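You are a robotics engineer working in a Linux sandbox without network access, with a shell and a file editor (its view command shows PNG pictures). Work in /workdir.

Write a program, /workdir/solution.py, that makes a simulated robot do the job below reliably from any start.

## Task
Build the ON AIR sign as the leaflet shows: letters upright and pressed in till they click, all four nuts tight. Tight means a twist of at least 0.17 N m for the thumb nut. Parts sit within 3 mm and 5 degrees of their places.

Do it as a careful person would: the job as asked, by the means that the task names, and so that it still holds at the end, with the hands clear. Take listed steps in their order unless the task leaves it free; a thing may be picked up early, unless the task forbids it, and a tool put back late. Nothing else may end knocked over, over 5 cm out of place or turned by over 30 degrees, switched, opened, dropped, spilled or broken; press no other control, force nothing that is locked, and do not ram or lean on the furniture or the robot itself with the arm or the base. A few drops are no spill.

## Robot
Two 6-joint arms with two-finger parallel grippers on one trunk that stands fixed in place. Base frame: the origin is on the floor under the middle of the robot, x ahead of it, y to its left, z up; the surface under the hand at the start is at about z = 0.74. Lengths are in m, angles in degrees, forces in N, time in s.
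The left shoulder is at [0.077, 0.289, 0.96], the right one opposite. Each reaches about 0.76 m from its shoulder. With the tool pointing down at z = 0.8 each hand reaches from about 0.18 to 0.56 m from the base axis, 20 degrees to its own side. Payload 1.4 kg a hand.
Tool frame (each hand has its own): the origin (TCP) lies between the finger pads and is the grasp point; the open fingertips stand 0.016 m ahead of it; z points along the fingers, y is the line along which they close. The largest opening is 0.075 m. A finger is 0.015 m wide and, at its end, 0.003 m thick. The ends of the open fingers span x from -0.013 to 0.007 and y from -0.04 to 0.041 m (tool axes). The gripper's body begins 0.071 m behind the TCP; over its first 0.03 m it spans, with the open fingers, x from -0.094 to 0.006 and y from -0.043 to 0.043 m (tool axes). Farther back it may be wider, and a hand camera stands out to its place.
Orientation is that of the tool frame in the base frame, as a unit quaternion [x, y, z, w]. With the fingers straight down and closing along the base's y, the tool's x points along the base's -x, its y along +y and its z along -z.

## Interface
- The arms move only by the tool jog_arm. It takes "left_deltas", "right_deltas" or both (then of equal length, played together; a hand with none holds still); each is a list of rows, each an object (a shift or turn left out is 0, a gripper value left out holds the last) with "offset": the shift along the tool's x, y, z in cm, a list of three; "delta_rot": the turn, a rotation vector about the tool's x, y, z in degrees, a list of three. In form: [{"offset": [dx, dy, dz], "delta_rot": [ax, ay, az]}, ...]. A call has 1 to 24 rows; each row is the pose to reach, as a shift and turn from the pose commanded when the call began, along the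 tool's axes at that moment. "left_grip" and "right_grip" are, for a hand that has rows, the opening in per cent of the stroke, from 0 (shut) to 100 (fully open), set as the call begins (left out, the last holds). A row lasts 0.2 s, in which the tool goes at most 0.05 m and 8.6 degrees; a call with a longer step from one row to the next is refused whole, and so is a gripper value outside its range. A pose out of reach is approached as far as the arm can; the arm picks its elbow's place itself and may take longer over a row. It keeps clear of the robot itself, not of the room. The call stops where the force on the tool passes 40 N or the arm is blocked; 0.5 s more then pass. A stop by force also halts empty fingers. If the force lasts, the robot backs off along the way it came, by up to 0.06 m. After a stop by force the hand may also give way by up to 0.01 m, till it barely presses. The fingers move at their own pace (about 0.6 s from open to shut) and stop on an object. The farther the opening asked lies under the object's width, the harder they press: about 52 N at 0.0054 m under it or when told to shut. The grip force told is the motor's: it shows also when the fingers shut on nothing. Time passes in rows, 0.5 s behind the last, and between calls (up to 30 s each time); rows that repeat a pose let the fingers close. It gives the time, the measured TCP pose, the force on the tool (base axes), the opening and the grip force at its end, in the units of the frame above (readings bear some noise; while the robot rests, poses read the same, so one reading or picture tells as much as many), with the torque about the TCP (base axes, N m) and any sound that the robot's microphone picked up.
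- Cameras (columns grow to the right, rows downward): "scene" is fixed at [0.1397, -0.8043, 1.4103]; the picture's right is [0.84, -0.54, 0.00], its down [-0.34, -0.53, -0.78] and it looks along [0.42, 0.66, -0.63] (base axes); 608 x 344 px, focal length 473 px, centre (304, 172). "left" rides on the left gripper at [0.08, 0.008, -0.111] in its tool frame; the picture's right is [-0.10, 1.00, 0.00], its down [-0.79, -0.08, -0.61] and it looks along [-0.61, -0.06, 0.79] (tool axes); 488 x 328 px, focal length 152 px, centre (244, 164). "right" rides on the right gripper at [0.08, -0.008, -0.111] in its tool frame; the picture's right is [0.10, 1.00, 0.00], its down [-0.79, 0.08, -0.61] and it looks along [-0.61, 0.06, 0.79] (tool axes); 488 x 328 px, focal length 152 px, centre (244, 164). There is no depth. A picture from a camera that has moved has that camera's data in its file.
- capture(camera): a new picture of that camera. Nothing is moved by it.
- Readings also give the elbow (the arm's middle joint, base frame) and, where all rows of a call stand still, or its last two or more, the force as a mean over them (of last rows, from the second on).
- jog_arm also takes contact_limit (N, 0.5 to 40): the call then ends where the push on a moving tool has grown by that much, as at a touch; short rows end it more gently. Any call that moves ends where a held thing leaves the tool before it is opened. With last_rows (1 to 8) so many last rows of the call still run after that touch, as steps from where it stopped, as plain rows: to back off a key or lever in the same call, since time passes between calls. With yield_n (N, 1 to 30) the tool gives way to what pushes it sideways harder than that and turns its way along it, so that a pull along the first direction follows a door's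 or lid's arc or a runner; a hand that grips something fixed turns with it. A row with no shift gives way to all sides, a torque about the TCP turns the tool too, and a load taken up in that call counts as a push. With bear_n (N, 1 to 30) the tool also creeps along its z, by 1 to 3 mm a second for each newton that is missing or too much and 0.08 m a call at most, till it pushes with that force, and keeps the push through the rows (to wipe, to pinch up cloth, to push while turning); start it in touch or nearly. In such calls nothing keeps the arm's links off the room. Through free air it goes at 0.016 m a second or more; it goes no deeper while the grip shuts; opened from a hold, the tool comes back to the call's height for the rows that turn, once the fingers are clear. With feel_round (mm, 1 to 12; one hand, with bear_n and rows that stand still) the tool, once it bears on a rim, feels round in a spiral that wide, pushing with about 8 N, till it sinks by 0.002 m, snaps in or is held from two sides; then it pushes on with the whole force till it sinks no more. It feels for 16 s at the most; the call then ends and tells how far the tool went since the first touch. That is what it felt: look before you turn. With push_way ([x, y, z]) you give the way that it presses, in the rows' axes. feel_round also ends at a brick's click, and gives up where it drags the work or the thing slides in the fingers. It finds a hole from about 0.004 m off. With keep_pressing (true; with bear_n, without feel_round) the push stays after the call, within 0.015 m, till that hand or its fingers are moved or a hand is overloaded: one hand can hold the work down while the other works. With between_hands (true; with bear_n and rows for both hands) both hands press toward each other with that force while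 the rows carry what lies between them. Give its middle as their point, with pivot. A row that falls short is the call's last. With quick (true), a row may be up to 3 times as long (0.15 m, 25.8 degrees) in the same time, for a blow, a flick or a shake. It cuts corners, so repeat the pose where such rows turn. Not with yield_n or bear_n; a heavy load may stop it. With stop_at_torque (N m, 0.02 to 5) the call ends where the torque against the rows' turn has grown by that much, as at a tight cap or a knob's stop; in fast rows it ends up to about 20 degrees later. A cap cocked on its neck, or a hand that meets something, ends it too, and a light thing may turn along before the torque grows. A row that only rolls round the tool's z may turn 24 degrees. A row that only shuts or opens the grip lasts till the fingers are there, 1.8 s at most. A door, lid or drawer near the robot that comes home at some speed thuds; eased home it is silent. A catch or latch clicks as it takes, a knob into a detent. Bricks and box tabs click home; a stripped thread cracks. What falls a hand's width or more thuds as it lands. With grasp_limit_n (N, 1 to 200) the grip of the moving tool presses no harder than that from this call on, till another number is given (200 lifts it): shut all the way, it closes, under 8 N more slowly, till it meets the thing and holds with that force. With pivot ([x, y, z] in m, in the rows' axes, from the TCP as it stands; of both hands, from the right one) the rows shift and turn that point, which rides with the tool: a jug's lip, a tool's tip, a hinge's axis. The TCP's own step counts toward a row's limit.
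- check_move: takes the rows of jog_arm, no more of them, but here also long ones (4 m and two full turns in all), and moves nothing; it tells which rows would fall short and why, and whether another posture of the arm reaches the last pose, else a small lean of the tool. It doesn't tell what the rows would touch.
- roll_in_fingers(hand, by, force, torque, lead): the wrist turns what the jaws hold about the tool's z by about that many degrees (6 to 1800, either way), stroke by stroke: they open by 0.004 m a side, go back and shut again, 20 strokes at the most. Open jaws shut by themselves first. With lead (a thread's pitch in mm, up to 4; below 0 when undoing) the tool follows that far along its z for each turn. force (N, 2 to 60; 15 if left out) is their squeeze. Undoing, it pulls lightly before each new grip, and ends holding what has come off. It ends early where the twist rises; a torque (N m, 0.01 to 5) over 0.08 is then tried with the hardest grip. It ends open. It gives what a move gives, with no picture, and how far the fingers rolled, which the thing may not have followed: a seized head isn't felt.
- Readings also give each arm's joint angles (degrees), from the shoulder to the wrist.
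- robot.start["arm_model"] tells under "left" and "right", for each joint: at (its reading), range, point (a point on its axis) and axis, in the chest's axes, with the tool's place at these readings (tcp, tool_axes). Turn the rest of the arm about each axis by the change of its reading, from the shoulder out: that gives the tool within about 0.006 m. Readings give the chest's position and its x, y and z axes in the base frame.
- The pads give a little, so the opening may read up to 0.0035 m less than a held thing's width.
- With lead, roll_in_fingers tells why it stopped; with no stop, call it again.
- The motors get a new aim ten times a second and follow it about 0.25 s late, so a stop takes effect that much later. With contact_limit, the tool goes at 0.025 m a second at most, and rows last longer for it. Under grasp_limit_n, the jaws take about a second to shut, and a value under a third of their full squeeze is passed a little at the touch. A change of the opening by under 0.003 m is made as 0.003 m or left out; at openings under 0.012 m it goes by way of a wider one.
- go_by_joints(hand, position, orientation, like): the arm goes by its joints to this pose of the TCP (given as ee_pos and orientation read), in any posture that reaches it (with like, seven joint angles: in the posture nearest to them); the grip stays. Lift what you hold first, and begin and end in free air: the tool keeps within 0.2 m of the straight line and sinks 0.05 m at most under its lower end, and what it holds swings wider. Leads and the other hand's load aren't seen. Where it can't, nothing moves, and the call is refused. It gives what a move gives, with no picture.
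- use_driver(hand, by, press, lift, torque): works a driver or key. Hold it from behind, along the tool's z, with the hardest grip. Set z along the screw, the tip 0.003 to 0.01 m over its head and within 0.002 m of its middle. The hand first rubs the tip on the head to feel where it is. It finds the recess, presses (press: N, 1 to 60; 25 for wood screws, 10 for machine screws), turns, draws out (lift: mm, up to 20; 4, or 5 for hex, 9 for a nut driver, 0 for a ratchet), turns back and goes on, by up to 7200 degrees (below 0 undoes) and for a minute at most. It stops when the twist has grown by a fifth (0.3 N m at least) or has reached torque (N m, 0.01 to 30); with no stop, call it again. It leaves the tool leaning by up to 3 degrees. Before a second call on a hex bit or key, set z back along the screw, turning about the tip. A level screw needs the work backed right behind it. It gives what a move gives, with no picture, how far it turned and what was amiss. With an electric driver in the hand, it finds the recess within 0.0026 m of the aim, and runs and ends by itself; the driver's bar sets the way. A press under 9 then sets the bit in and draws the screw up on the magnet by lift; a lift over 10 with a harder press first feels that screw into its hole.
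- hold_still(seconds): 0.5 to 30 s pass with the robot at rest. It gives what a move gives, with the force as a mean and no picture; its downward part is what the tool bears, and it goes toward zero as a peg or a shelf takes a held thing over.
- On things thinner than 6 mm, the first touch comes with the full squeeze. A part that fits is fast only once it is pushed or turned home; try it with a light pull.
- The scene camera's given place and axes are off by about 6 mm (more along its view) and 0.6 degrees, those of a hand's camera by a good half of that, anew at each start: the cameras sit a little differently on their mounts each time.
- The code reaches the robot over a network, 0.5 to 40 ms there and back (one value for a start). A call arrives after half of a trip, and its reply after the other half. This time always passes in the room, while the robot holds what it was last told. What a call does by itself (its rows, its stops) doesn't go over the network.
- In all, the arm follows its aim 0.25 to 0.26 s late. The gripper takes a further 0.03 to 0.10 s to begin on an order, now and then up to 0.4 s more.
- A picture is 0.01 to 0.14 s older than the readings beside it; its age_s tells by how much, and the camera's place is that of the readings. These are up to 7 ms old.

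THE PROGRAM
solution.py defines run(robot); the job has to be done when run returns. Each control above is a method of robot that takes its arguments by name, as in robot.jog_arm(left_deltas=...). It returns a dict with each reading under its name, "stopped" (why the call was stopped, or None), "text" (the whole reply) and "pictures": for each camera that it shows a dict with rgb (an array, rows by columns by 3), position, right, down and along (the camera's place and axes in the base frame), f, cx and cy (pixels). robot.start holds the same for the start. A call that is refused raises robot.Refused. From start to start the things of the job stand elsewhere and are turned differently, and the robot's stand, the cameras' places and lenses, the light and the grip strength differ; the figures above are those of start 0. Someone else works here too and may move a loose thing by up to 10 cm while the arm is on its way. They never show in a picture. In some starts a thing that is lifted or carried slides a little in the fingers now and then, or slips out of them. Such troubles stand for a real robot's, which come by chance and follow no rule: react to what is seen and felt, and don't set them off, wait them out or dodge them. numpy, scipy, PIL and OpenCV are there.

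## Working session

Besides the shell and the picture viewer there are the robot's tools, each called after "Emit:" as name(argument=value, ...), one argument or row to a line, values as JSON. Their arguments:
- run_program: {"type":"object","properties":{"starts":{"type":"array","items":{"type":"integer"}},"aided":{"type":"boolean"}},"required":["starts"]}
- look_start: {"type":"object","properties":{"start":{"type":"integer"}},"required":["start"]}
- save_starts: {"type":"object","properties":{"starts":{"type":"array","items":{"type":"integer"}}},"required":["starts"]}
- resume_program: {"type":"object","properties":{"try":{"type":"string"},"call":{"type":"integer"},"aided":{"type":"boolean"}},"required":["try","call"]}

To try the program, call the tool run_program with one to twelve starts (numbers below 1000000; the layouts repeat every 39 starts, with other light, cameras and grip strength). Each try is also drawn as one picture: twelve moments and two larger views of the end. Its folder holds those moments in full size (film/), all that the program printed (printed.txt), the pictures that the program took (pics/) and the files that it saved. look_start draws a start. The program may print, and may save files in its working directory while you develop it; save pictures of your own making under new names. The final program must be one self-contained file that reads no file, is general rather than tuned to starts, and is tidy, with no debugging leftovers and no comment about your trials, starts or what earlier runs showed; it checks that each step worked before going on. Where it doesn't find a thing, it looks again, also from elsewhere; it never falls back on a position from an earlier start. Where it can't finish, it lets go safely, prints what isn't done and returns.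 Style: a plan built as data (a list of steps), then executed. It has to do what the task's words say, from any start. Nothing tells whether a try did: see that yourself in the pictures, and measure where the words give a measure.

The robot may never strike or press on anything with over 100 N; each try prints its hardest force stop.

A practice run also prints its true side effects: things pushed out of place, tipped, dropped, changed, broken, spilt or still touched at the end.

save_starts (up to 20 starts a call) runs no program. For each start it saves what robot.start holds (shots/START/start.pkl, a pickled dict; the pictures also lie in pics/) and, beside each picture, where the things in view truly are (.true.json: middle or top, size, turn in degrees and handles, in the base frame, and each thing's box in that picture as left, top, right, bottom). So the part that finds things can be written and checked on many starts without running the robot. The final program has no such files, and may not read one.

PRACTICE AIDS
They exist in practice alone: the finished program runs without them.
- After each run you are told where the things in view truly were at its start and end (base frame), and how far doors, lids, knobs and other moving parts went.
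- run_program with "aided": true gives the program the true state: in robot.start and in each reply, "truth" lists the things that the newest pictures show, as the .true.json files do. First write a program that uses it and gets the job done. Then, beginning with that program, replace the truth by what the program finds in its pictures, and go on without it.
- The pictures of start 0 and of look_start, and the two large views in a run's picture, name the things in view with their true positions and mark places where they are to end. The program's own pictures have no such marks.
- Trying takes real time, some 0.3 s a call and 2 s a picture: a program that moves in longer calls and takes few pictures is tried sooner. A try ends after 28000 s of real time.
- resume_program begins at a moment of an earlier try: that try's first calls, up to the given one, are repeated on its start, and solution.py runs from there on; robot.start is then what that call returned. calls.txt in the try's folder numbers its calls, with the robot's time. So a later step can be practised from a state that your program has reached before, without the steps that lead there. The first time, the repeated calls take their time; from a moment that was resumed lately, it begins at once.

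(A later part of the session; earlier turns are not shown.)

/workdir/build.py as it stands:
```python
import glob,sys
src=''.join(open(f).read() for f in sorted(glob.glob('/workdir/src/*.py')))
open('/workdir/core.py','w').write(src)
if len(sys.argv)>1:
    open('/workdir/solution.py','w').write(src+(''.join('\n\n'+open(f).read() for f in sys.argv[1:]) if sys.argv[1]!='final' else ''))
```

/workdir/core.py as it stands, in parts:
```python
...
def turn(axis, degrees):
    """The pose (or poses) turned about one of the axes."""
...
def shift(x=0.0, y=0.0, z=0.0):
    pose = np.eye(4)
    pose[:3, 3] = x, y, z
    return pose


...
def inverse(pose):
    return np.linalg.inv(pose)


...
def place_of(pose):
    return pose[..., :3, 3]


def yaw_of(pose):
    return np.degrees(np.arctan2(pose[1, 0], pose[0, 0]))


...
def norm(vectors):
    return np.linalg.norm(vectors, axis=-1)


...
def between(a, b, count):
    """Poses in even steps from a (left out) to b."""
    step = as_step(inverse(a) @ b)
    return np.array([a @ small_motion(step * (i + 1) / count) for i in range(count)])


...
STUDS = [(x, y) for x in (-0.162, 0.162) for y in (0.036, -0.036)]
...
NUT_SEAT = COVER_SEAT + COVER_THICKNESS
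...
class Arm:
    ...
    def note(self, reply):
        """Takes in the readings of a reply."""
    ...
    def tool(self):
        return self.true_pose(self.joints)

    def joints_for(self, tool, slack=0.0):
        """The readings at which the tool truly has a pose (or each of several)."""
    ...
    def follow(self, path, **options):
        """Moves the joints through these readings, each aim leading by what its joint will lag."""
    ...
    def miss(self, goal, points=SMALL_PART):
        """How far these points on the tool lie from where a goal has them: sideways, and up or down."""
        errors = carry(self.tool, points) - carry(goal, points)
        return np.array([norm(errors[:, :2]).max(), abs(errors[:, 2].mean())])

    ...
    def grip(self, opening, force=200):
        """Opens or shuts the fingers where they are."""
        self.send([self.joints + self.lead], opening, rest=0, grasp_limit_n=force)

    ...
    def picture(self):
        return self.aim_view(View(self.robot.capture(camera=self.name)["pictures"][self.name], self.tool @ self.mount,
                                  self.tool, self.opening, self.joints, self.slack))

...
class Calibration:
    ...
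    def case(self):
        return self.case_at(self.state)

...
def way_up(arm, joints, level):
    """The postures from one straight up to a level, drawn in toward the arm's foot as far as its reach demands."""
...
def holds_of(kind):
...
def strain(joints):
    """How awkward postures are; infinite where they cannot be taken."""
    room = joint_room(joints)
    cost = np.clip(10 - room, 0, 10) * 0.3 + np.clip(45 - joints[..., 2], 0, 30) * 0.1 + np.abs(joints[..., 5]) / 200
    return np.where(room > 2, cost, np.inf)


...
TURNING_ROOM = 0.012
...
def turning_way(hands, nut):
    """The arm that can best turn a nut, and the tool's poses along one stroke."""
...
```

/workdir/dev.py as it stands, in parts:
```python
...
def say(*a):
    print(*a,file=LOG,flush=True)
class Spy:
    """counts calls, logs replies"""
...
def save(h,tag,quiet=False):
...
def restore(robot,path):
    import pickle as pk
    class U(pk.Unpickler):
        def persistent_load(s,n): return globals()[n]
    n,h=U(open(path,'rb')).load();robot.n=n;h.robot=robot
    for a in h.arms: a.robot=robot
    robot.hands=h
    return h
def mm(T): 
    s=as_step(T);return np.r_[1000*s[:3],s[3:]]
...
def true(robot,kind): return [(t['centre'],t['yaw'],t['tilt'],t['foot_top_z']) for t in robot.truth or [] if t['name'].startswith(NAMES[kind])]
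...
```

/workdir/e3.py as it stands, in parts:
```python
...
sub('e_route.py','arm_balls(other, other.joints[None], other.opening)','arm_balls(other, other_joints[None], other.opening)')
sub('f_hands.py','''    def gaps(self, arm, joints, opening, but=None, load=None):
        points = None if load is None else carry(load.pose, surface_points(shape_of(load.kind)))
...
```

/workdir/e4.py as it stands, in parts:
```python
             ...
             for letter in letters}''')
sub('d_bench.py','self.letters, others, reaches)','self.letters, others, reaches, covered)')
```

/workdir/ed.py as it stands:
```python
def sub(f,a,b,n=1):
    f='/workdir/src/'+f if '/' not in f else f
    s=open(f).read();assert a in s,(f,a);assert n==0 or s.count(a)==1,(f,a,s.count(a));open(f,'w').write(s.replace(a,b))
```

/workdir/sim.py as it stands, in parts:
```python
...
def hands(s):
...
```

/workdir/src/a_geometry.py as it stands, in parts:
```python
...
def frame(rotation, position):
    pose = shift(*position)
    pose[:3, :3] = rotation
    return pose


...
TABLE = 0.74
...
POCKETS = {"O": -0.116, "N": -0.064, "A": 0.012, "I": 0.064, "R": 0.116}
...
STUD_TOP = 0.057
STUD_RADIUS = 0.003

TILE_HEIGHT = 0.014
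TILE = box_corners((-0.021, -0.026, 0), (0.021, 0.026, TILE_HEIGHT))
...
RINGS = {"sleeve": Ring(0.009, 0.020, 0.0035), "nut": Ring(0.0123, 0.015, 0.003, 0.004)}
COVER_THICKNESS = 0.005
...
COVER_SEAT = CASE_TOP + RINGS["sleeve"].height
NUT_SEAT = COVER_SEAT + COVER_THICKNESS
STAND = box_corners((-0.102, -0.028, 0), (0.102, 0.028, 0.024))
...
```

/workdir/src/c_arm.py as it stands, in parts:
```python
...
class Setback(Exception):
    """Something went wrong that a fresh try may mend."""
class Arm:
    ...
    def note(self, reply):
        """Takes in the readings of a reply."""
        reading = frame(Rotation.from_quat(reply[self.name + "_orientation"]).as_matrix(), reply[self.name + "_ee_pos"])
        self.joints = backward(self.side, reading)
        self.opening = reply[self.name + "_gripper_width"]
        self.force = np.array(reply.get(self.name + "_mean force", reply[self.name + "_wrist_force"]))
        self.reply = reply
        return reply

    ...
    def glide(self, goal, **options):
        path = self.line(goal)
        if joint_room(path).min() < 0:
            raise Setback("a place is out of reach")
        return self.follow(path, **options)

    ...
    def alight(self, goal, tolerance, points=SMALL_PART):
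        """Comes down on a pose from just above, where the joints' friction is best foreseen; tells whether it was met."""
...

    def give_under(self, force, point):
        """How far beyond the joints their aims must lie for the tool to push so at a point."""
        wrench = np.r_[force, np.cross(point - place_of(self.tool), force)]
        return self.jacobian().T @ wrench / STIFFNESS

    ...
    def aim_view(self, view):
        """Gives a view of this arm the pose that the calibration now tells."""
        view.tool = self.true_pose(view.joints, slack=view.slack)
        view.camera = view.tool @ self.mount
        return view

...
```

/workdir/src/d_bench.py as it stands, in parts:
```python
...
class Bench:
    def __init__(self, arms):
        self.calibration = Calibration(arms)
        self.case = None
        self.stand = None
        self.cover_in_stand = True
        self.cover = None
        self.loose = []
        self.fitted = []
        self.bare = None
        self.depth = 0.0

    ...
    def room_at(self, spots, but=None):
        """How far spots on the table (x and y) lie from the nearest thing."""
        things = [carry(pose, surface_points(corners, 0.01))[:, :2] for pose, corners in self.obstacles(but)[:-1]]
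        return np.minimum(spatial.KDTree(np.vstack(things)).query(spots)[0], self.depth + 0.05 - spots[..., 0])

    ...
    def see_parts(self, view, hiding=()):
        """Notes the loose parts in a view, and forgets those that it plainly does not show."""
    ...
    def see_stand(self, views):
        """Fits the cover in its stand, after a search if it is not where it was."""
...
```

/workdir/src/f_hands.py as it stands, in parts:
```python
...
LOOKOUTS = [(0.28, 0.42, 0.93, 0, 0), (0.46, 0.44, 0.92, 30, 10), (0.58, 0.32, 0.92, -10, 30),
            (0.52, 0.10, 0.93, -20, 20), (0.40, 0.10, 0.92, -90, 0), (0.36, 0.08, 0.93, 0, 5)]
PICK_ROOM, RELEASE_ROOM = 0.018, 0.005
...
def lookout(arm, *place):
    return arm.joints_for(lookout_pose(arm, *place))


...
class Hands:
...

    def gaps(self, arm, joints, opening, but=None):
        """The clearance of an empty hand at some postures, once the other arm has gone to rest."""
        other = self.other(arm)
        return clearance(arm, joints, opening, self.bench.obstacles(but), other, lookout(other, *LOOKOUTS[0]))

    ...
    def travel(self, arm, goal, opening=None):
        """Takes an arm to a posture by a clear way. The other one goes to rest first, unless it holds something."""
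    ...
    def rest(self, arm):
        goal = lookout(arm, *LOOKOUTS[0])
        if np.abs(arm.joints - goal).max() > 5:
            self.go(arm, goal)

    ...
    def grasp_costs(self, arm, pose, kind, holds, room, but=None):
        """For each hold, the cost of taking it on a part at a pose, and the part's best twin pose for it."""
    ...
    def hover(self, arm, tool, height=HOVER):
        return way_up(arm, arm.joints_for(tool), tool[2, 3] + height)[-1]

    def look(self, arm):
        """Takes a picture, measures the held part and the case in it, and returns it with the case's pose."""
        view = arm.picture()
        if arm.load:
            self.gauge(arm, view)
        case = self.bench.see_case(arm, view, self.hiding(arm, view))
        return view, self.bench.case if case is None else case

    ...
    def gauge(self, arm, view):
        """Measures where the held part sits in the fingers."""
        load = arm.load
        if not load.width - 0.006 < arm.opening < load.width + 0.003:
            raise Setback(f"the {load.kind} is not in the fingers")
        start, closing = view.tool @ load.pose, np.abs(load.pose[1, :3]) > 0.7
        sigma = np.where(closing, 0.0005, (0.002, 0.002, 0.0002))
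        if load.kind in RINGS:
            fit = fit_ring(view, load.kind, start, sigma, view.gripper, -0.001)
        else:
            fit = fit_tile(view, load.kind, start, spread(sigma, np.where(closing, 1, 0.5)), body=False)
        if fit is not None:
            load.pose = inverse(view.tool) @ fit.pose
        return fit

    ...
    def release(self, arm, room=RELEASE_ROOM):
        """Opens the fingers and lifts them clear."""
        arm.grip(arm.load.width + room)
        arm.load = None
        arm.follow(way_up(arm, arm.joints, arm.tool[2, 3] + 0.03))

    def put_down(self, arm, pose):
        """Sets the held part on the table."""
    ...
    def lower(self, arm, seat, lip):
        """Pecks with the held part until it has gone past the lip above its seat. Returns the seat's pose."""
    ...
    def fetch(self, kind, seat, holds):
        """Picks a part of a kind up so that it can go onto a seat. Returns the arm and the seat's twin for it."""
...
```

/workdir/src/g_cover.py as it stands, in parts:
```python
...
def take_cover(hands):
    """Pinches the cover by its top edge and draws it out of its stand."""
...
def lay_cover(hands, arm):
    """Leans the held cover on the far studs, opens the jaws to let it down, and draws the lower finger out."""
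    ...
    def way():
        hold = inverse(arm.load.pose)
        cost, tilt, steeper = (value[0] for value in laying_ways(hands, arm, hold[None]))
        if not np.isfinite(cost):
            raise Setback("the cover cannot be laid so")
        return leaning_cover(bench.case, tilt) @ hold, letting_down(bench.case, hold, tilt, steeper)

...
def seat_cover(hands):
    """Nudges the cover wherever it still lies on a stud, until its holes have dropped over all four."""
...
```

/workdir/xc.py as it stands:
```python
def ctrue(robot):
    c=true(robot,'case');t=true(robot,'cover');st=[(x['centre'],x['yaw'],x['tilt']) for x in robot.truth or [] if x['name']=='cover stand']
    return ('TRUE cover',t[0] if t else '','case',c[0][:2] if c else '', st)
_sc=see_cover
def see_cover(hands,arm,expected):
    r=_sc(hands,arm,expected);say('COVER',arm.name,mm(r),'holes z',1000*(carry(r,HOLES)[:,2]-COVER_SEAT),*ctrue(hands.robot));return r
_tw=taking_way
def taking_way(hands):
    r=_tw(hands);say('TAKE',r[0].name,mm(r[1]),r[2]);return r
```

```bash
cd /workdir; cat > x9.py <<'EOF'
def nut(robot,arm):
    arm.picture();t=min(true(robot,'nut'),key=lambda t:norm(np.array(t[0])-place_of(arm.tool)));c=true(robot,'case')
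    say('NUT',t[1],t[3],'tool',mm(inverse(robot.hands.bench.case)@arm.tool)[:3],'case',c[0][:2] if c else '')
def run(robot):
    robot=Spy(robot);h=restore(robot,'/workdir/runs/045_start4/ck/on.pkl')
    b=h.bench;arm=h.arms[1];robot.n=515;arm.note(robot.start);arm.load=None;arm.lead*=0
    arm,tools=turning_way(h,b.case@shift(*STUDS[3],NUT_SEAT))
    W=.0246
    tools=np.array([b.case@shift(*STUDS[3])@turn(Z,-k*6.8)@inverse(b.case@shift(*STUDS[3]))@tools[0] for k in range(22)])
    for i in range(4):
        arm.grip(W+TURNING_ROOM)
        arm.follow(arm.joints_for(tools[np.argmax(tools[:,:2,0]@arm.tool[:2,0])::-1]))
        arm.grip(0,200)
        j0=arm.tool
        done=arm.follow(arm.joints_for(tools[1:]),stop_at_torque=0.15)
        say('turned',yaw_of(j0@inverse(arm.tool)),'miss',1000*arm.miss(tools[-1]),done);nut(robot,arm)
        if not done: break
    arm.grip(W+TURNING_ROOM)
    arm.follow(arm.joints_for(tools[np.argmax(tools[:,:2,0]@arm.tool[:2,0])::-1]))
    arm.grip(0,200);j0=arm.tool
    for t in between(tools[0],tools[7],16):
        done=arm.follow(arm.joints_for(t[None]),rest=2)
        say('turned %.1f'%yaw_of(j0@inverse(arm.tool)),arm.reply['right_ft_torque'],arm.reply['right_grip_force']);nut(robot,arm)
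EOF
python3 build.py dev.py xc.py x9.py; grep -n "NUT" runs/048_start4/log.txt | tail -5; grep "#51[3-9]\|#52[0-9]" runs/048_start4/log.txt | cut -c1-100
```

```text
127:NUT ([0.335, -0.115, 0.795], 162.0, 0, [0.787, 0.802]) tool [162.33 -35.62  72.03] case ([0.37, 0.048, 0.768], -89.0)
137:NUT ([0.335, -0.115, 0.794], 19.0, 0, [0.787, 0.802]) tool [162.55 -35.83  70.54] case ([0.37, 0.048, 0.768], -89.0)
147:NUT ([0.335, -0.115, 0.794], -130.0, 0, [0.786, 0.801]) tool [161.97 -36.15  72.16] case ([0.37, 0.048, 0.768], -89.0)
157:NUT ([0.335, -0.115, 0.793], 108.0, 0, [0.786, 0.801]) tool [161.96 -36.2   70.37] case ([0.37, 0.048, 0.768], -89.0)
166:NUT ([0.335, -0.115, 0.793], 108.0, 0, [0.786, 0.801]) tool [152.12 -24.58  72.55] case ([0.369, 0.048, 0.768], -90.0)
  #513 capture 13
  #514 815.6 jog_ r n=1 {'grasp_limit_n': 200, 'right_grip': 48.800000000000004} [ 334.8 -109.8  810
  #515 820.9 jog_ r n=24  [ 334.8 -105.3  810.8] F [1.1, 0.3, 0.0] w 0.0365 
  #516 823.0 jog_ r n=8  [ 333.8 -103.5  811.3] F [0.6, 0.2, -0.5] w 0.0365 
  #517 824.5 jog_ r n=1 {'grasp_limit_n': 20, 'right_grip': 0.0} [ 334.3 -104.5  811.2] F [1.02, 0.6
  #518 830.7 jog_ r n=24 {'stop_at_torque': 0.2} [ 335.5 -109.2  809.1] F [1.2, 1.0, 0.3] w 0.0238 T
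  #519 833.3 jog_ r n=8 {'stop_at_torque': 0.2} [ 334.7 -110.1  809.2] F [0.9, -0.1, 0.2] w 0.0237 T
  #520 capture 14
  #521 834.2 jog_ r n=1 {'grasp_limit_n': 200, 'right_grip': 48.800000000000004} [ 334.  -109.4  809
  #522 839.5 jog_ r n=24  [ 334.7 -104.8  811.6] F [1.1, 1.9, -1.2] w 0.0365 
  #523 841.6 jog_ r n=8  [ 334.2 -103.6  812.7] F [1.2, 0.8, -0.8] w 0.0365 
  #524 843.1 jog_ r n=1 {'grasp_limit_n': 20, 'right_grip': 0.0} [ 333.8 -103.9  813. ] F [1.09, 0.5
  #525 848.8 jog_ r n=24 {'stop_at_torque': 0.2} [ 335.3 -109.1  810.7] F [2.0, 0.4, 1.1] w 0.0242 T
  #526 850.9 jog_ r n=8 {'stop_at_torque': 0.2} [ 334.4 -109.5  810.9] F [0.4, 0.3, 0.2] w 0.0242 T 
  #527 capture 15
  #528 851.9 jog_ r n=1 {'grasp_limit_n': 200, 'right_grip': 48.800000000000004} [ 334.3 -109.6  810
  #529 857.2 jog_ r n=24  [ 334.7 -104.1  810.1] F [1.4, 1.1, -0.2] w 0.0363 
```

Emit:
resume_program(
  try="048_start4",
  call=523,
  aided=true,
)

```text
start 4: the program ran to its end; ended at 870 s after 40 calls; force stops 0; side effects: ns nut2 is still touched; picture: runs/049_start4/film.png
truly, at the start (base frame, m): sign case middle [0.37, 0.048, 0.768], turned -90.0 degrees; spacer sleeve middle [0.57, -0.164, 0.75], turned -127.0 degrees; spacer sleeve middle [0.24, -0.082, 0.75], turned -135.0 degrees; spacer sleeve middle [0.554, -0.11, 0.75], turned 138.0 degrees; spacer sleeve middle [0.489, -0.334, 0.75], turned -36.0 degrees; clear cover middle [0.481, 0.023, 0.802], turned -88.0 degrees; red letter tile middle [0.284, 0.444, 0.749], turned 63.0 degrees; orange letter tile middle [0.226, 0.134, 0.749], turned -59.0 degrees; yellow letter tile middle [0.584, 0.132, 0.749], turned 50.0 degrees; green letter tile middle [0.401, 0.443, 0.749], turned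 -87.0 degrees; blue letter tile middle [0.274, 0.284, 0.749], turned 135.0 degrees; thumb nut middle [0.466, -0.208, 0.747], turned -131.0 degrees; thumb nut middle [0.609, -0.118, 0.747], turned -109.0 degrees; thumb nut middle [0.302, -0.238, 0.747], turned 102.0 degrees; thumb nut middle [0.388, -0.248, 0.747], turned 20.0 degrees; cover stand middle [0.481, 0.023, 0.752], turned -88.0 degrees
truly, at the end (base frame, m): sign case middle [0.37, 0.048, 0.769], turned -90.0 degrees; spacer sleeve middle [0.407, -0.114, 0.771], turned 61.0 degrees; spacer sleeve middle [0.404, 0.211, 0.771], turned -158.0 degrees; spacer sleeve middle [0.336, -0.115, 0.772], turned -102.0 degrees; spacer sleeve middle [0.332, 0.209, 0.771], turned 58.0 degrees; clear cover middle [0.37, 0.048, 0.784], turned -90.0 degrees; red letter tile middle [0.369, 0.164, 0.766], turned 91.0 degrees; orange letter tile middle [0.369, 0.112, 0.766], turned -89.0 degrees; yellow letter tile middle [0.37, 0.036, 0.766], turned -90.0 degrees; green letter tile middle [0.37, -0.016, 0.766], turned 90.0 degrees; blue letter tile middle [0.371, -0.068, 0.766], turned -89.0 degrees; thumb nut middle [0.466, -0.208, 0.747], turned -131.0 degrees; thumb nut middle [0.609, -0.118, 0.747], turned -109.0 degrees; thumb nut middle [0.335, -0.114, 0.795], turned -35.0 degrees; thumb nut middle [0.388, -0.248, 0.747], turned 20.0 degrees; cover stand middle [0.479, 0.024, 0.752], turned -88.0 degrees
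```

```bash
cd /workdir; R=$(ls -d runs/* | tail -1); cat $R/log.txt | grep -v "capture"| sed "s/{'grasp[^}]*}//; s/ jog_//; s/{'stop_at[^}]*}//" | tr -s ' '| cut -c1-250 | awk '/NUT|turned|stop|heard/' | paste - - | cut -c1-300
```

```text
 #519 845.6 r n=23 [ 334.9 -104.9 813.8] F [-1.5, 1.2, 2.3] w 0.0237 T [0.05, -0.28, -0.03] stopped in row 4 (right hand): the torque grew by the amount asked; the commanded pose is now the measured one	turned 4.697890336174555 miss [28.23 2.14] False
NUT 14.0 [0.787, 0.802] tool [161.75 -36.07 73.64] case ([0.37, 0.048, 0.768], -89.0)	turned 3.0 [0.09, -0.39, 0.02] 58.8
NUT 10.0 [0.787, 0.802] tool [163.86 -36.21 69.83] case ([0.37, 0.048, 0.769], -90.0)	turned 6.4 [-0.1, -0.18, 0.03] 58.9
NUT 7.0 [0.787, 0.802] tool [163.19 -36.82 69.88] case ([0.369, 0.048, 0.769], -90.0)	turned 8.8 [-0.14, -0.12, 0.03] 58.7
NUT 5.0 [0.787, 0.802] tool [162.98 -38.22 70.3 ] case ([0.369, 0.048, 0.769], -90.0)	turned 12.2 [-0.06, -0.17, 0.05] 58.8
NUT 1.0 [0.787, 0.802] tool [163.13 -37.78 70.32] case ([0.369, 0.048, 0.769], -90.0)	turned 15.2 [-0.1, -0.04, 0.04] 58.8
NUT -2.0 [0.787, 0.802] tool [162.35 -37.99 70.46] case ([0.369, 0.048, 0.769], -90.0)	turned 18.2 [0.02, -0.08, 0.04] 58.6
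NUT -5.0 [0.787, 0.802] tool [162.53 -37.53 70.85] case ([0.369, 0.048, 0.769], -90.0)	turned 20.7 [-0.12, -0.03, 0.05] 58.5
NUT -8.0 [0.789, 0.804] tool [162.51 -37.28 72.46] case ([0.369, 0.048, 0.77], -90.0)	turned 23.8 [-0.09, 0.0, 0.05] 59.3
NUT -11.0 [0.787, 0.803] tool [162.23 -38.2 70.66] case ([0.368, 0.048, 0.769], -90.0)	turned 27.0 [0.0, -0.05, 0.02] 59.3
NUT -14.0 [0.787, 0.803] tool [162.22 -38.32 70.52] case ([0.368, 0.048, 0.769], -90.0)	turned 29.8 [0.02, -0.06, 0.07] 58.9
NUT -17.0 [0.787, 0.802] tool [162.41 -38.05 70.38] case ([0.369, 0.048, 0.769], -90.0)	turned 32.8 [-0.12, -0.04, 0.02] 58.7
NUT -20.0 [0.787, 0.802] tool [162.4 -38.19 70.42] case ([0.369, 0.048, 0.769], -90.0)	turned 35.5 [-0.04, -0.07, 0.02] 58.6
NUT -23.0 [0.787, 0.802] tool [162.38 -37.71 70.29] case ([0.369, 0.048, 0.769], -90.0)	turned 38.7 [-0.05, -0.01, 0.02] 58.7
NUT -26.0 [0.787, 0.803] tool [162.45 -37.85 71.29] case ([0.369, 0.048, 0.769], -90.0)	turned 41.8 [-0.03, -0.05, 0.04] 58.8
NUT -29.0 [0.787, 0.802] tool [162.11 -38.81 70.64] case ([0.369, 0.048, 0.769], -90.0)	turned 44.6 [-0.09, -0.04, 0.05] 58.9
NUT -32.0 [0.788, 0.803] tool [162.19 -36.88 71.9 ] case ([0.369, 0.048, 0.769], -90.0)	turned 47.8 [-0.07, -0.01, 0.05] 58.7
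NUT -35.0 [0.787, 0.802] tool [162.18 -36.49 70.29] case ([0.37, 0.048, 0.769], -90.0)	
```

```bash
cd /workdir; cat > x9.py <<'EOF'
def nut(robot,arm):
    arm.picture();t=min(true(robot,'nut'),key=lambda t:norm(np.array(t[0])-place_of(arm.tool)));c=true(robot,'case')
    return 'NUT',t[1],t[3],'tool',mm(inverse(robot.hands.bench.case)@arm.tool)[:3],'case',c[0][:2] if c else ''
def run(robot):
    robot=Spy(robot);h=restore(robot,'/workdir/runs/045_start4/ck/on.pkl')
    b=h.bench;arm=h.arms[1];robot.n=530;arm.note(robot.start);arm.load=None;arm.lead*=0
    arm,tools=turning_way(h,b.case@shift(*STUDS[3],NUT_SEAT))
    W=.0246
    arm.grip(0,20);arm.follow(arm.joints_for(tools[1:18]));say('turned',*nut(robot,arm))
    arm.grip(W+TURNING_ROOM)
    arm.follow(arm.joints_for(tools[16::-1]))
    arm.grip(0,200);j0=arm.tool
    for t in tools[1:22]:
        done=arm.follow(arm.joints_for(t[None]),rest=2)
        say('turned %.1f'%yaw_of(j0@inverse(arm.tool)),arm.reply['right_ft_torque'],arm.opening,*nut(robot,arm))
        if not done: break
EOF
python3 build.py dev.py xc.py x9.py
```

```text
(no output)
```

Emit:
resume_program(
  try="048_start4",
  call=530,
  aided=true,
)

```text
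start 4: the program ran to its end; ended at 900 s after 48 calls; force stops 0; side effects: ns nut2 is still touched; picture: runs/050_start4/film.png
truly, at the start (base frame, m): sign case middle [0.37, 0.048, 0.768], turned -90.0 degrees; spacer sleeve middle [0.57, -0.164, 0.75], turned -127.0 degrees; spacer sleeve middle [0.24, -0.082, 0.75], turned -135.0 degrees; spacer sleeve middle [0.554, -0.11, 0.75], turned 138.0 degrees; spacer sleeve middle [0.489, -0.334, 0.75], turned -36.0 degrees; clear cover middle [0.481, 0.023, 0.802], turned -88.0 degrees; red letter tile middle [0.284, 0.444, 0.749], turned 63.0 degrees; orange letter tile middle [0.226, 0.134, 0.749], turned -59.0 degrees; yellow letter tile middle [0.584, 0.132, 0.749], turned 50.0 degrees; green letter tile middle [0.401, 0.443, 0.749], turned -87.0 degrees; blue letter tile middle [0.274, 0.284, 0.749], turned 135.0 degrees; thumb nut middle [0.466, -0.208, 0.747], turned -131.0 degrees; thumb nut middle [0.609, -0.118, 0.747], turned -109.0 degrees; thumb nut middle [0.302, -0.238, 0.747], turned 102.0 degrees; thumb nut middle [0.388, -0.248, 0.747], turned 20.0 degrees; cover stand middle [0.481, 0.023, 0.752], turned -88.0 degrees
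truly, at the end (base frame, m): sign case middle [0.37, 0.048, 0.768], turned -89.0 degrees; spacer sleeve middle [0.406, -0.114, 0.771], turned 61.0 degrees; spacer sleeve middle [0.404, 0.21, 0.771], turned -158.0 degrees; spacer sleeve middle [0.335, -0.115, 0.771], turned -102.0 degrees; spacer sleeve middle [0.332, 0.209, 0.771], turned 58.0 degrees; clear cover middle [0.37, 0.048, 0.783], turned -90.0 degrees; red letter tile middle [0.369, 0.164, 0.766], turned 91.0 degrees; orange letter tile middle [0.369, 0.112, 0.766], turned -89.0 degrees; yellow letter tile middle [0.37, 0.036, 0.766], turned -89.0 degrees; green letter tile middle [0.37, -0.016, 0.766], turned 90.0 degrees; blue letter tile middle [0.371, -0.068, 0.766], turned -89.0 degrees; thumb nut middle [0.466, -0.208, 0.747], turned -131.0 degrees; thumb nut middle [0.609, -0.118, 0.747], turned -109.0 degrees; thumb nut middle [0.335, -0.115, 0.793], turned 82.0 degrees; thumb nut middle [0.388, -0.248, 0.747], turned 20.0 degrees; cover stand middle [0.479, 0.024, 0.752], turned -88.0 degrees
```

```bash
cd /workdir; R=$(ls -d runs/* | tail -1); cat $R/log.txt | grep -v "capture"| sed "s/{'grasp[^}]*}//; s/ jog_//; s/{'stop_at[^}]*}//" | tr -s ' '| cut -c1-250 | awk '/NUT|turned|stop|heard/' | cut -c1-200
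```

```text
turned NUT 144.0 [0.786, 0.801] tool [161.95 -35.48 70.32] case ([0.37, 0.048, 0.768], -89.0)
turned 4.5 [0.04, -0.11, 0.06] 0.0232 NUT 140.0 [0.786, 0.801] tool [162.2 -35.61 74.28] case ([0.37, 0.048, 0.768], -89.0)
turned 9.3 [-0.03, 0.21, 0.04] 0.0232 NUT 135.0 [0.786, 0.801] tool [161.4 -36.24 73.93] case ([0.37, 0.048, 0.768], -89.0)
turned 14.5 [-0.03, -0.09, 0.04] 0.0232 NUT 129.0 [0.786, 0.801] tool [161.82 -36.11 73.57] case ([0.37, 0.048, 0.768], -89.0)
turned 19.0 [0.01, 0.18, 0.04] 0.0232 NUT 125.0 [0.786, 0.801] tool [161.77 -36.17 73.45] case ([0.37, 0.048, 0.768], -89.0)
turned 23.8 [0.06, 0.26, 0.08] 0.0232 NUT 120.0 [0.786, 0.801] tool [161.89 -36.24 73.54] case ([0.37, 0.048, 0.768], -89.0)
turned 28.4 [-0.1, -0.19, 0.13] 0.0232 NUT 115.0 [0.786, 0.801] tool [162.01 -36.27 73.36] case ([0.37, 0.048, 0.768], -89.0)
turned 33.8 [-0.06, -0.02, 0.24] 0.0232 NUT 110.0 [0.786, 0.801] tool [162. -36.13 73.16] case ([0.37, 0.048, 0.768], -89.0)
turned 38.5 [-0.13, -0.06, 0.29] 0.0232 NUT 105.0 [0.786, 0.801] tool [162. -36.06 73.07] case ([0.37, 0.048, 0.768], -89.0)
turned 42.8 [-0.08, -0.03, 0.33] 0.0232 NUT 101.0 [0.786, 0.801] tool [161.83 -35.99 73.33] case ([0.37, 0.048, 0.768], -89.0)
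turned 47.2 [-0.03, -0.01, 0.43] 0.0232 NUT 97.0 [0.786, 0.801] tool [161.84 -36.01 73.23] case ([0.37, 0.048, 0.768], -89.0)
turned 51.4 [0.03, 0.18, 0.55] 0.0232 NUT 92.0 [0.786, 0.801] tool [161.86 -35.92 73.41] case ([0.37, 0.048, 0.768], -89.0)
turned 56.1 [0.01, 0.13, 0.63] 0.0232 NUT 89.0 [0.786, 0.801] tool [161.67 -35.92 73.38] case ([0.37, 0.048, 0.768], -89.0)
turned 61.6 [-0.01, 0.09, 0.49] 0.0237 NUT 88.0 [0.786, 0.801] tool [162.04 -36.14 72.88] case ([0.37, 0.048, 0.768], -89.0)
turned 67.2 [-0.03, -0.03, 0.39] 0.0237 NUT 88.0 [0.786, 0.801] tool [161.74 -35.65 72.91] case ([0.37, 0.048, 0.768], -89.0)
turned 73.5 [-0.06, -0.04, 0.27] 0.0237 NUT 88.0 [0.786, 0.801] tool [161.58 -35.62 72.82] case ([0.37, 0.048, 0.768], -89.0)
turned 79.4 [-0.05, 0.01, 0.14] 0.0232 NUT 88.0 [0.786, 0.801] tool [161.74 -35.38 72.61] case ([0.37, 0.048, 0.768], -89.0)
turned 85.9 [-0.04, -0.02, -0.09] 0.0225 NUT 88.0 [0.786, 0.801] tool [161.24 -35.27 73.1 ] case ([0.37, 0.048, 0.768], -89.0)
turned 88.6 [0.05, 0.13, 0.01] 0.0221 NUT 88.0 [0.786, 0.801] tool [161.31 -35.08 72.53] case ([0.37, 0.048, 0.768], -89.0)
turned 91.2 [-0.03, -0.03, 0.4] 0.022 NUT 87.0 [0.786, 0.801] tool [161.35 -34.62 72.97] case ([0.37, 0.048, 0.768], -89.0)
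turned 94.2 [0.11, -0.04, 0.61] 0.0221 NUT 86.0 [0.786, 0.801] tool [161.44 -34.29 72.91] case ([0.37, 0.048, 0.768], -89.0)
turned 98.7 [0.08, -0.09, 0.71] 0.0223 NUT 82.0 [0.786, 0.801] tool [161.5 -34.06 72.93] case ([0.37, 0.048, 0.768], -89.0)
```

```bash
cd /workdir
cat > src/i_nuts.py <<'EOF'


# ---------------------------------------------------------------------------------------------
# The thumb nuts: set on a stud's plain tip, run down stroke by stroke, then twisted tight
# ---------------------------------------------------------------------------------------------

STROKE_STEP, LONGEST_STROKE = 5, 150
TURNING_OPENING = 2 * RINGS["nut"].radius + 0.012
FREE_TURN = 360 * (THREAD_START - NUT_SEAT) / THREAD_PITCH
RUNNING_GRIP = 20
SNUG, TIGHT = 0.12, 0.3


def set_nut(hands, stud):
    """Sets a nut on the tip of a stud."""
    arm, seat = hands.fetch("nut", shift(*STUDS[stud], THREAD_START), holds_of("nut"))
    hands.lower(arm, seat, STUD_TOP - THREAD_START)
    hands.release(arm)
    hands.bench.fitted.append(("nut", seat))
    hands.bench.turned[stud] = 0.0


def turning_way(hands, stud):
    """The arm that can best turn the nut on a stud, and its tool's poses along one stroke in the case's frame."""
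    yaws, ways = np.arange(180, -180, -STROKE_STEP), []
    for arm, hold in itertools.product(hands.arms, holds_of("nut")):
        tools = shift(*STUDS[stud], THREAD_START - hold.lift) @ turn(Z, yaws) @ hold.pose
        joints = arm.joints_for(hands.bench.case @ tools)
        costs = strain(joints)
        reached = np.isfinite(costs)
        if reached.any():
            costs[reached] += np.where(hands.gaps(arm, joints[reached], TURNING_OPENING) > 0.002, 0, np.inf)
        for stroke in range(30, LONGEST_STROKE + 1, 15):
            spans = (np.arange(len(yaws))[:, None] + np.arange(stroke // STROKE_STEP + 1)) % len(yaws)
            worst = costs[spans].max(axis=1)
            ways.append((worst.min() + 360 / stroke + abs(hold.pitch) / 5, arm, tools[spans[worst.argmin()]]))
    cost, *way = min(ways, key=lambda way: way[0])
    if not np.isfinite(cost):
        raise Setback("the nut cannot be turned where it is")
    return way


def turn_stroke(arm, tools, by_feel):
    """Turns the gripped nut along a stroke, by feel in short steps if it may seat. Returns how many
    of the poses were passed, and the twist at the last."""
    path, passed = arm.joints_for(shift(z=-0.0007) @ tools), 0
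    while passed < len(tools) - 1 and (not passed or arm.twist < TIGHT):
        step = len(tools) if not by_feel else 3 if not passed or arm.twist < SNUG else 1
        ahead = path[passed + 1:passed + 1 + step]
        if not arm.follow(ahead, rest=2):
            raise Setback("the fingers were stopped while turning the nut")
        passed += len(ahead)
    return passed, arm.twist


def tighten_nut(hands, stud):
    """Turns a nut until it has twice stood firm against the twist that makes it tight."""
    bench = hands.bench
    arm, stroke = turning_way(hands, stud)
    hands.travel(arm, hands.hover(arm, bench.case @ stroke[0], 0.025), TURNING_OPENING)
    tools, firm = hands.look(arm)[1] @ stroke, 0
    while firm < 2:
        if bench.turned[stud] > 1.7 * FREE_TURN:
            raise Setback("the nut does not get tight")
        arm.glide(tools[0])
        if (arm.miss(tools[0]) > 0.003).any() and not arm.alight(tools[0], (0.002, 0.002)):
            raise Setback("the fingers do not come round the nut")
        by_feel = bench.turned[stud] + STROKE_STEP * len(tools) > 0.9 * FREE_TURN
        arm.grip(0, 200 if by_feel else RUNNING_GRIP)
        if abs(arm.opening - 2 * RINGS["nut"].radius) > 0.005:
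            raise Setback("there is no nut between the fingers")
        passed, twist = turn_stroke(arm, tools, by_feel)
        bench.turned[stud] += STROKE_STEP * passed
        firm = firm + 1 if twist >= TIGHT else 0
        arm.grip(TURNING_OPENING)
        if firm < 2:
            arm.follow(arm.joints_for(tools[passed - 1::-1]))
    arm.follow(way_up(arm, arm.joints, arm.tool[2, 3] + 0.03))
EOF
cat > src/z_plan.py <<'EOF'


# ---------------------------------------------------------------------------------------------
# The plan, in the order of the leaflet
# ---------------------------------------------------------------------------------------------

@dataclass(frozen=True)
class Step:
    title: str
    action: object
    arguments: tuple = ()


PLAN = ([Step("find the case and the parts", Hands.survey)] +
        [Step(f"press in the letter {letter}", fit_letter, (letter,)) for letter in POCKETS] +
        [Step(f"put a sleeve on stud {stud + 1}", fit_sleeve, (stud,)) for stud in range(len(STUDS))] +
        [Step("lay the cover over the studs", fit_cover_on_studs)] +
        [step for stud in range(len(STUDS)) for step in (Step(f"set a nut on stud {stud + 1}", set_nut, (stud,)),
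                                                         Step(f"tighten the nut on stud {stud + 1}", tighten_nut, (stud,)))])
TRIES = 5


def carry_out(hands, step):
    """Tries a step, and after each setback frees the hands and looks round again. Tells whether it was done."""
    for attempt in range(TRIES):
        try:
            if attempt:
                hands.recover()
            step.action(hands, *step.arguments)
            return True
        except (Setback, hands.robot.Refused) as setback:
            print(f"Setback ({step.title}): {setback}")
    return False


def run(robot):
    hands, left = Hands(robot), list(PLAN)
    while left and carry_out(hands, left[0]):
        left.pop(0)
    try:
        hands.withdraw()
    except (Setback, robot.Refused) as setback:
        print(f"The hands are not back at rest: {setback}")
    print("Not done: " + "; ".join(step.title for step in left) if left else "The sign is built.")
EOF
cat > e5.py <<'EOF'
from ed import sub
sub('a_geometry.py','''STUD_RADIUS = 0.003
''','''STUD_RADIUS = 0.003
THREAD_START, THREAD_PITCH = 0.052, 0.001
''')
sub('a_geometry.py','NUT_SEAT = COVER_SEAT + COVER_THICKNESS','NUT_SEAT = 0.046')
sub('c_arm.py','''        self.reply = reply
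''','''        self.twist = reply[self.name + "_ft_torque"][Z]
        self.reply = reply
''')
sub('d_bench.py','''        self.fitted = []
''','''        self.fitted = []
        self.turned = {}
''')
sub('f_hands.py','''    def gaps(self, arm, joints, opening, but=None):''','''    def look_round(self):
        """Looks at the case, the stand and the loose parts afresh from all the lookouts."""
        views = []
        for arm in self.arms:
            for place in LOOKOUTS:
                self.travel(arm, lookout(arm, *place))
                views.append((arm, self.look(arm)[0]))
            self.rest(arm)
        views = [arm.aim_view(view) for arm, view in views]
        if self.bench.cover_in_stand:
            self.bench.see_stand(views)
        for view in views:
            self.bench.see_parts(view)

    def withdraw(self):
        """Sets down what the hands still hold, and takes them to rest, the upper one first."""
        for arm in sorted(self.arms, key=lambda arm: -arm.tool[2, 3]):
            if arm.load and not arm.holds_load():
                arm.load = None
            if arm.load and arm.load.kind != "cover":
                self.set_aside(arm)
            if not arm.load:
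                self.rest(arm)

    def recover(self):
        self.withdraw()
        if not any(arm.load for arm in self.arms):
            self.look_round()

    def set_aside(self, arm):
        """Puts the held part down on the nearest free spot."""
        load, spots = arm.load, self.bench.bare[self.bench.room_at(self.bench.bare) > 0.045]
        hold = min(holds_of(load.kind), key=lambda hold: np.abs((hold.pose @ load.pose)[:3, :3] - np.eye(3)).sum())
        for spot in spots[np.argsort(norm(spots - arm.tool[:2, 3]))]:
            cost, pose = self.grasp_costs(arm, shift(*spot, TABLE) @ turn(Z, yaw_of(arm.tool @ load.pose)), load.kind, [hold], PICK_ROOM)
            if cost[0] < 3:
                return self.put_down(arm, pose[0])
        raise Setback(f"there is no room to put the {load.kind} down")

    def gaps(self, arm, joints, opening, but=None):''')
sub('f_hands.py','''        if not load.width - 0.006 < arm.opening < load.width + 0.003:
''','''        if not arm.holds_load():
''')
sub('c_arm.py','''    def give_under(self''','''    def holds_load(self):
        return max(0.001, self.load.width - 0.006) < self.opening < self.load.width + 0.003

    def give_under(self''')
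open('src/g_cover.py','a').write('''

def fit_cover_on_studs(hands):
    """Brings the cover from wherever it is to its seat on the sleeves."""
    if hands.bench.cover_in_stand:
        take_cover(hands)
    for arm in hands.arms:
        if arm.load:
            lay_cover(hands, arm)
    seat_cover(hands)
''')
EOF
python3 e5.py
cat > xr.py <<'EOF'
_co=carry_out
def carry_out(hands,step):
    i=PLAN.index(step);say('=====STEP',i,step.title,'cpu %.0f'%time.process_time());hands.step=i;save(hands,f's{i}')
    try: return _co(hands,step)
    except Exception: say(traceback.format_exc());raise
_sbi=Setback.__init__
def _sb(self,*a): _sbi(self,*a);say('SETBACK',*a,'<',' '.join(f.name for f in traceback.extract_stack()[-6:-1]))
Setback.__init__=_sb
_rec=Hands.recover
def _recover(h): save(h,f'r{h.robot.n}');_rec(h);say('RECOVERED',[(p.kind,np.round(1000*place_of(p.pose)[:2]).astype(int).tolist(),p.sightings) for p in h.bench.loose])
Hands.recover=_recover
_ts=turn_stroke
def turn_stroke(arm,tools,by_feel):
    r=_ts(arm,tools,by_feel);say('STROKE',len(tools),r,'miss',1000*arm.miss(tools[r[0]]));return r
_run=run
_H=Hands.__init__
def _init(h,robot): _H(h,robot);robot.hands=h
Hands.__init__=_init
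def run(robot): _run(Spy(robot))
def go_on(robot,path,step=None,fix=None,until=99,recover=False):
    robot=Spy(robot);h=restore(robot,'/workdir/runs/'+path+'.pkl')
    if fix: fix(h)
    if recover: h.recover()
    for s in PLAN[h.step if step is None else step:until]:
        if not carry_out(h,s): print('FAILED',s.title);break
    h.withdraw()
EOF
cat > x9.py <<'EOF'
def run(robot):
    def fix(h): h.bench.turned={};h.withdraw()
    go_on(robot,'036_start4/ck/seated',11,fix)
EOF
python3 build.py dev.py xc.py xr.py x9.py
```

```text
(no output)
```

Emit:
resume_program(
  try="036_start4",
  call=398,
  aided=true,
)

```text
start 4: the program ran to its end; ended at 1471 s after 588 calls; force stops 0; side effects: none; picture: runs/051_start4/film.png
truly, at the start (base frame, m): sign case middle [0.37, 0.048, 0.768], turned -90.0 degrees; spacer sleeve middle [0.57, -0.164, 0.75], turned -127.0 degrees; spacer sleeve middle [0.24, -0.082, 0.75], turned -135.0 degrees; spacer sleeve middle [0.554, -0.11, 0.75], turned 138.0 degrees; spacer sleeve middle [0.489, -0.334, 0.75], turned -36.0 degrees; clear cover middle [0.481, 0.023, 0.802], turned -88.0 degrees; red letter tile middle [0.284, 0.444, 0.749], turned 63.0 degrees; orange letter tile middle [0.226, 0.134, 0.749], turned -59.0 degrees; yellow letter tile middle [0.584, 0.132, 0.749], turned 50.0 degrees; green letter tile middle [0.401, 0.443, 0.749], turned -87.0 degrees; blue letter tile middle [0.274, 0.284, 0.749], turned 135.0 degrees; thumb nut middle [0.466, -0.208, 0.747], turned -131.0 degrees; thumb nut middle [0.609, -0.118, 0.747], turned -109.0 degrees; thumb nut middle [0.302, -0.238, 0.747], turned 102.0 degrees; thumb nut middle [0.388, -0.248, 0.747], turned 20.0 degrees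; cover stand middle [0.481, 0.023, 0.752], turned -88.0 degrees
truly, at the end (base frame, m): sign case middle [0.369, 0.049, 0.768], turned -89.0 degrees; spacer sleeve middle [0.406, -0.112, 0.771], turned 61.0 degrees; spacer sleeve middle [0.403, 0.212, 0.771], turned -158.0 degrees; spacer sleeve middle [0.335, -0.114, 0.771], turned -101.0 degrees; spacer sleeve middle [0.331, 0.21, 0.771], turned 58.0 degrees; clear cover middle [0.369, 0.049, 0.783], turned -90.0 degrees; red letter tile middle [0.368, 0.165, 0.766], turned 91.0 degrees; orange letter tile middle [0.368, 0.113, 0.766], turned -89.0 degrees; yellow letter tile middle [0.369, 0.037, 0.766], turned -89.0 degrees; green letter tile middle [0.37, -0.015, 0.766], turned 90.0 degrees; blue letter tile middle [0.37, -0.067, 0.766], turned -89.0 degrees; thumb nut middle [0.331, 0.211, 0.799], turned -86.0 degrees; thumb nut middle [0.609, -0.118, 0.747], turned -109.0 degrees; thumb nut middle [0.403, 0.212, 0.793], turned 113.0 degrees; thumb nut middle [0.388, -0.248, 0.747], turned 20.0 degrees
Setback (tighten the nut on stud 2): the nut cannot be turned where it is
Setback (tighten the nut on stud 2): the nut cannot be turned where it is
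Setback (tighten the nut on stud 2): the nut cannot be turned where it is
Setback (tighten the nut on stud 2): the nut cannot be turned where it is
Setback (tighten the nut on stud 2): the nut cannot be turned where it is
FAILED tighten the nut on stud 2
```

```bash
cd /workdir; R=$(ls -d runs/* | tail -1); grep -v "^  #\|CHECKP" $R/log.txt | tr -s ' ' | cut -c1-190 | awk '/STROKE/{n++; if(n%7==0 || $0!~/0\.0[0-9]*\)/)print; next}{print}'
```

```text
=====STEP 11 set a nut on stud 1 cpu 1
LOOK (0.4s)
TOUCH_DOWN rise 0.5 (0.5s)
LOOK held nut [ 2.25 0.06 23.01] in case [282.89 -68.93 0.58] lean 0.2 true [284.2 -68.43 0. ] 0 (0.3s)
PICK ('left', 'nut', 33, 0.0246, array([ 4.65, 0.06, 0.5 , 0. , 0. , -0. ])) (11.8s)
LOOK case [-0.25 -1.3 0.87 -0.06] held nut [ 1.98 0.04 23.22] in case [-161.73 37.39 75.81] lean 0.6 true [-161.6 35.83 76. ] 0 (0.5s)
LOWER [ 1.43 0.45 1.21 -0.08 -0.59 -0.22] (7.0s)
=====STEP 12 tighten the nut on stud 1 cpu 2
LOOK case [ 0.01 -0.11 -0.28 -0.02] (0.5s)
STROKE 7 (6, 0.03) miss [0.39 0.29]
STROKE 7 (6, 0.01) miss [0.87 0.04]
STROKE 7 (6, 0.03) miss [1.08 0.46]
STROKE 7 (6, 0.06) miss [0.47 1.34]
STROKE 7 (6, 0.02) miss [0.5 0.2]
STROKE 7 (6, 0.04) miss [1.64 3.57]
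STROKE 7 (6, 0.01) miss [0.55 1.53]
STROKE 7 (6, 0.0) miss [1.74 0.16]
STROKE 7 (6, 0.02) miss [1.98 0.58]
STROKE 7 (6, 0.0) miss [2.13 0.21]
STROKE 7 (6, 0.31) miss [2.63 0.68]
STROKE 7 (6, 0.11) miss [1.69 0.39]
STROKE 7 (3, 0.37) miss [2.13 1.09]
STROKE 7 (3, 0.46) miss [1.76 0.02]
=====STEP 13 set a nut on stud 2 cpu 4
LOOK case [ 0.29 -1.38 1.29 0.29] (0.4s)
TOUCH_DOWN rise 1.5 (0.5s)
LOOK case [ 0.99 -0.57 0.61 -0. ] held nut [ 5.01 0. 21.7 ] in case [257.19 95.79 0.49] lean 0.2 true [258.25 93.62 0. ] 0 (0.4s)
PICK ('right', 'nut', 25, 0.0246, array([-0.01, 0. , -0.34, 0. , -0. , -0. ])) (7.6s)
LOOK case [ 0.09 0.16 -0.36 -0.13] held nut [ 5.1 -0.08 21.71] in case [-162.01 -38.46 75.75] lean 0.4 true [-161.44 -38.18 75. ] 0 (0.5s)
LOOK case [-1.1 -0.71 0.78 0.15] held nut [ 5.05 -0.05 21.78] in case [-158.53 -34.9 68.51] lean 0.5 true [-158.52 -34.69 68. ] 1 (0.4s)
LOOK case [-1.21 0.13 1.08 0.14] held nut [ 4.95 -0.03 21.87] in case [-157.28 -38.99 63.93] lean 1.2 true [-157.47 -39.16 64. ] 1 (0.4s)
LOOK case [-1.21 -0.35 0.43 0.18] held nut [ 4.92 0.04 21.92] in case [-157.56 -38.77 71.83] lean 1.1 true [-157.4 -38.41 72. ] 0 (0.4s)
LOOK case [-0.13 0.07 -0.39 0.2 ] held nut [ 4.83 0.16 22.01] in case [-162.22 -36.57 71.63] lean 0.2 true [-161.39 -36.3 71. ] 1 (0.4s)
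LOWER [ 1.58 0.16 0.75 -0.03 -0.35 0.12] (21.5s)
=====STEP 14 tighten the nut on stud 2 cpu 5
SETBACK the nut cannot be turned where it is < go_on carry_out carry_out tighten_nut turning_way
LOOK case [-1.79 0.26 0.48 0.2 ] (0.4s)
LOOK (0.4s)
LOOK (0.3s)
LOOK (0.3s)
LOOK case [-1.13 -0.93 0.67 -0.06] (0.4s)
LOOK case [-1.73 -0.21 0.89 0.29] (0.4s)
LOOK case [-0.21 -0.3 1.76 0.3 ] (0.4s)
LOOK (0.4s)
LOOK (0.3s)
LOOK case [ 0.78 -0.19 -0.15 -0.04] (0.4s)
LOOK case [-0.95 -0.02 0.32 0.13] (0.4s)
LOOK case [-0.72 0.85 0.78 0.05] (0.4s)
RECOVERED [('nut', [615, -120], 16), ('nut', [393, -251], 6)]
SETBACK the nut cannot be turned where it is < go_on carry_out carry_out tighten_nut turning_way
LOOK case [-1.11 -0.12 0.93 0.17] (0.3s)
LOOK (0.3s)
LOOK (0.5s)
LOOK (0.3s)
LOOK case [-0.66 -0.5 0.8 0.05] (0.4s)
LOOK case [-1.74 0.34 0.72 0.27] (0.4s)
LOOK case [-1.31 -0.81 1.93 0.3 ] (0.3s)
LOOK (0.3s)
LOOK (0.3s)
LOOK case [-0.13 -0.49 -0.13 0.05] (0.4s)
LOOK case [-0.88 -0.22 0.36 0.07] (0.4s)
LOOK case [-0.79 0.69 0.76 0.03] (0.4s)
RECOVERED [('nut', [614, -120], 22), ('nut', [392, -251], 10)]
SETBACK the nut cannot be turned where it is < go_on carry_out carry_out tighten_nut turning_way
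LOOK case [-0.87 -0.93 0.29 -0.06] (0.4s)
LOOK (0.3s)
LOOK (0.3s)
LOOK (0.3s)
LOOK case [-0.96 -0.39 0.63 0.13] (0.4s)
LOOK case [-1.27 0.18 0.57 0.24] (0.4s)
LOOK case [-0.02 -0.41 0.49 0.24] (0.4s)
LOOK (0.3s)
LOOK (0.3s)
LOOK case [ 0.07 -0.51 -0.15 -0.04] (0.4s)
LOOK case [-0.66 -0.03 0.54 0.2 ] (0.4s)
LOOK case [-0.61 0.61 0.59 -0.01] (0.4s)
RECOVERED [('nut', [615, -119], 28), ('nut', [393, -251], 14), ('sleeve', [871, 3], 1)]
SETBACK the nut cannot be turned where it is < go_on carry_out carry_out tighten_nut turning_way
LOOK case [-0.89 -0.19 0.58 -0. ] (0.4s)
LOOK (0.3s)
LOOK (0.3s)
LOOK (0.3s)
LOOK case [-0.45 -0.68 0.59 0.03] (0.4s)
LOOK case [-1.14 -0.07 0.67 0.26] (0.3s)
LOOK case [-1.65 -1.35 1.35 0.36] (0.4s)
LOOK (0.3s)
LOOK (0.3s)
LOOK case [ 0.46 -0.23 -0.18 -0. ] (0.4s)
LOOK case [-1.12 -0.26 0.47 0.03] (0.4s)
LOOK case [-0.58 0.78 0.94 -0. ] (0.3s)
RECOVERED [('nut', [614, -119], 34), ('nut', [392, -250], 18), ('sleeve', [871, 3], 1)]
SETBACK the nut cannot be turned where it is < go_on carry_out carry_out tighten_nut turning_way
```

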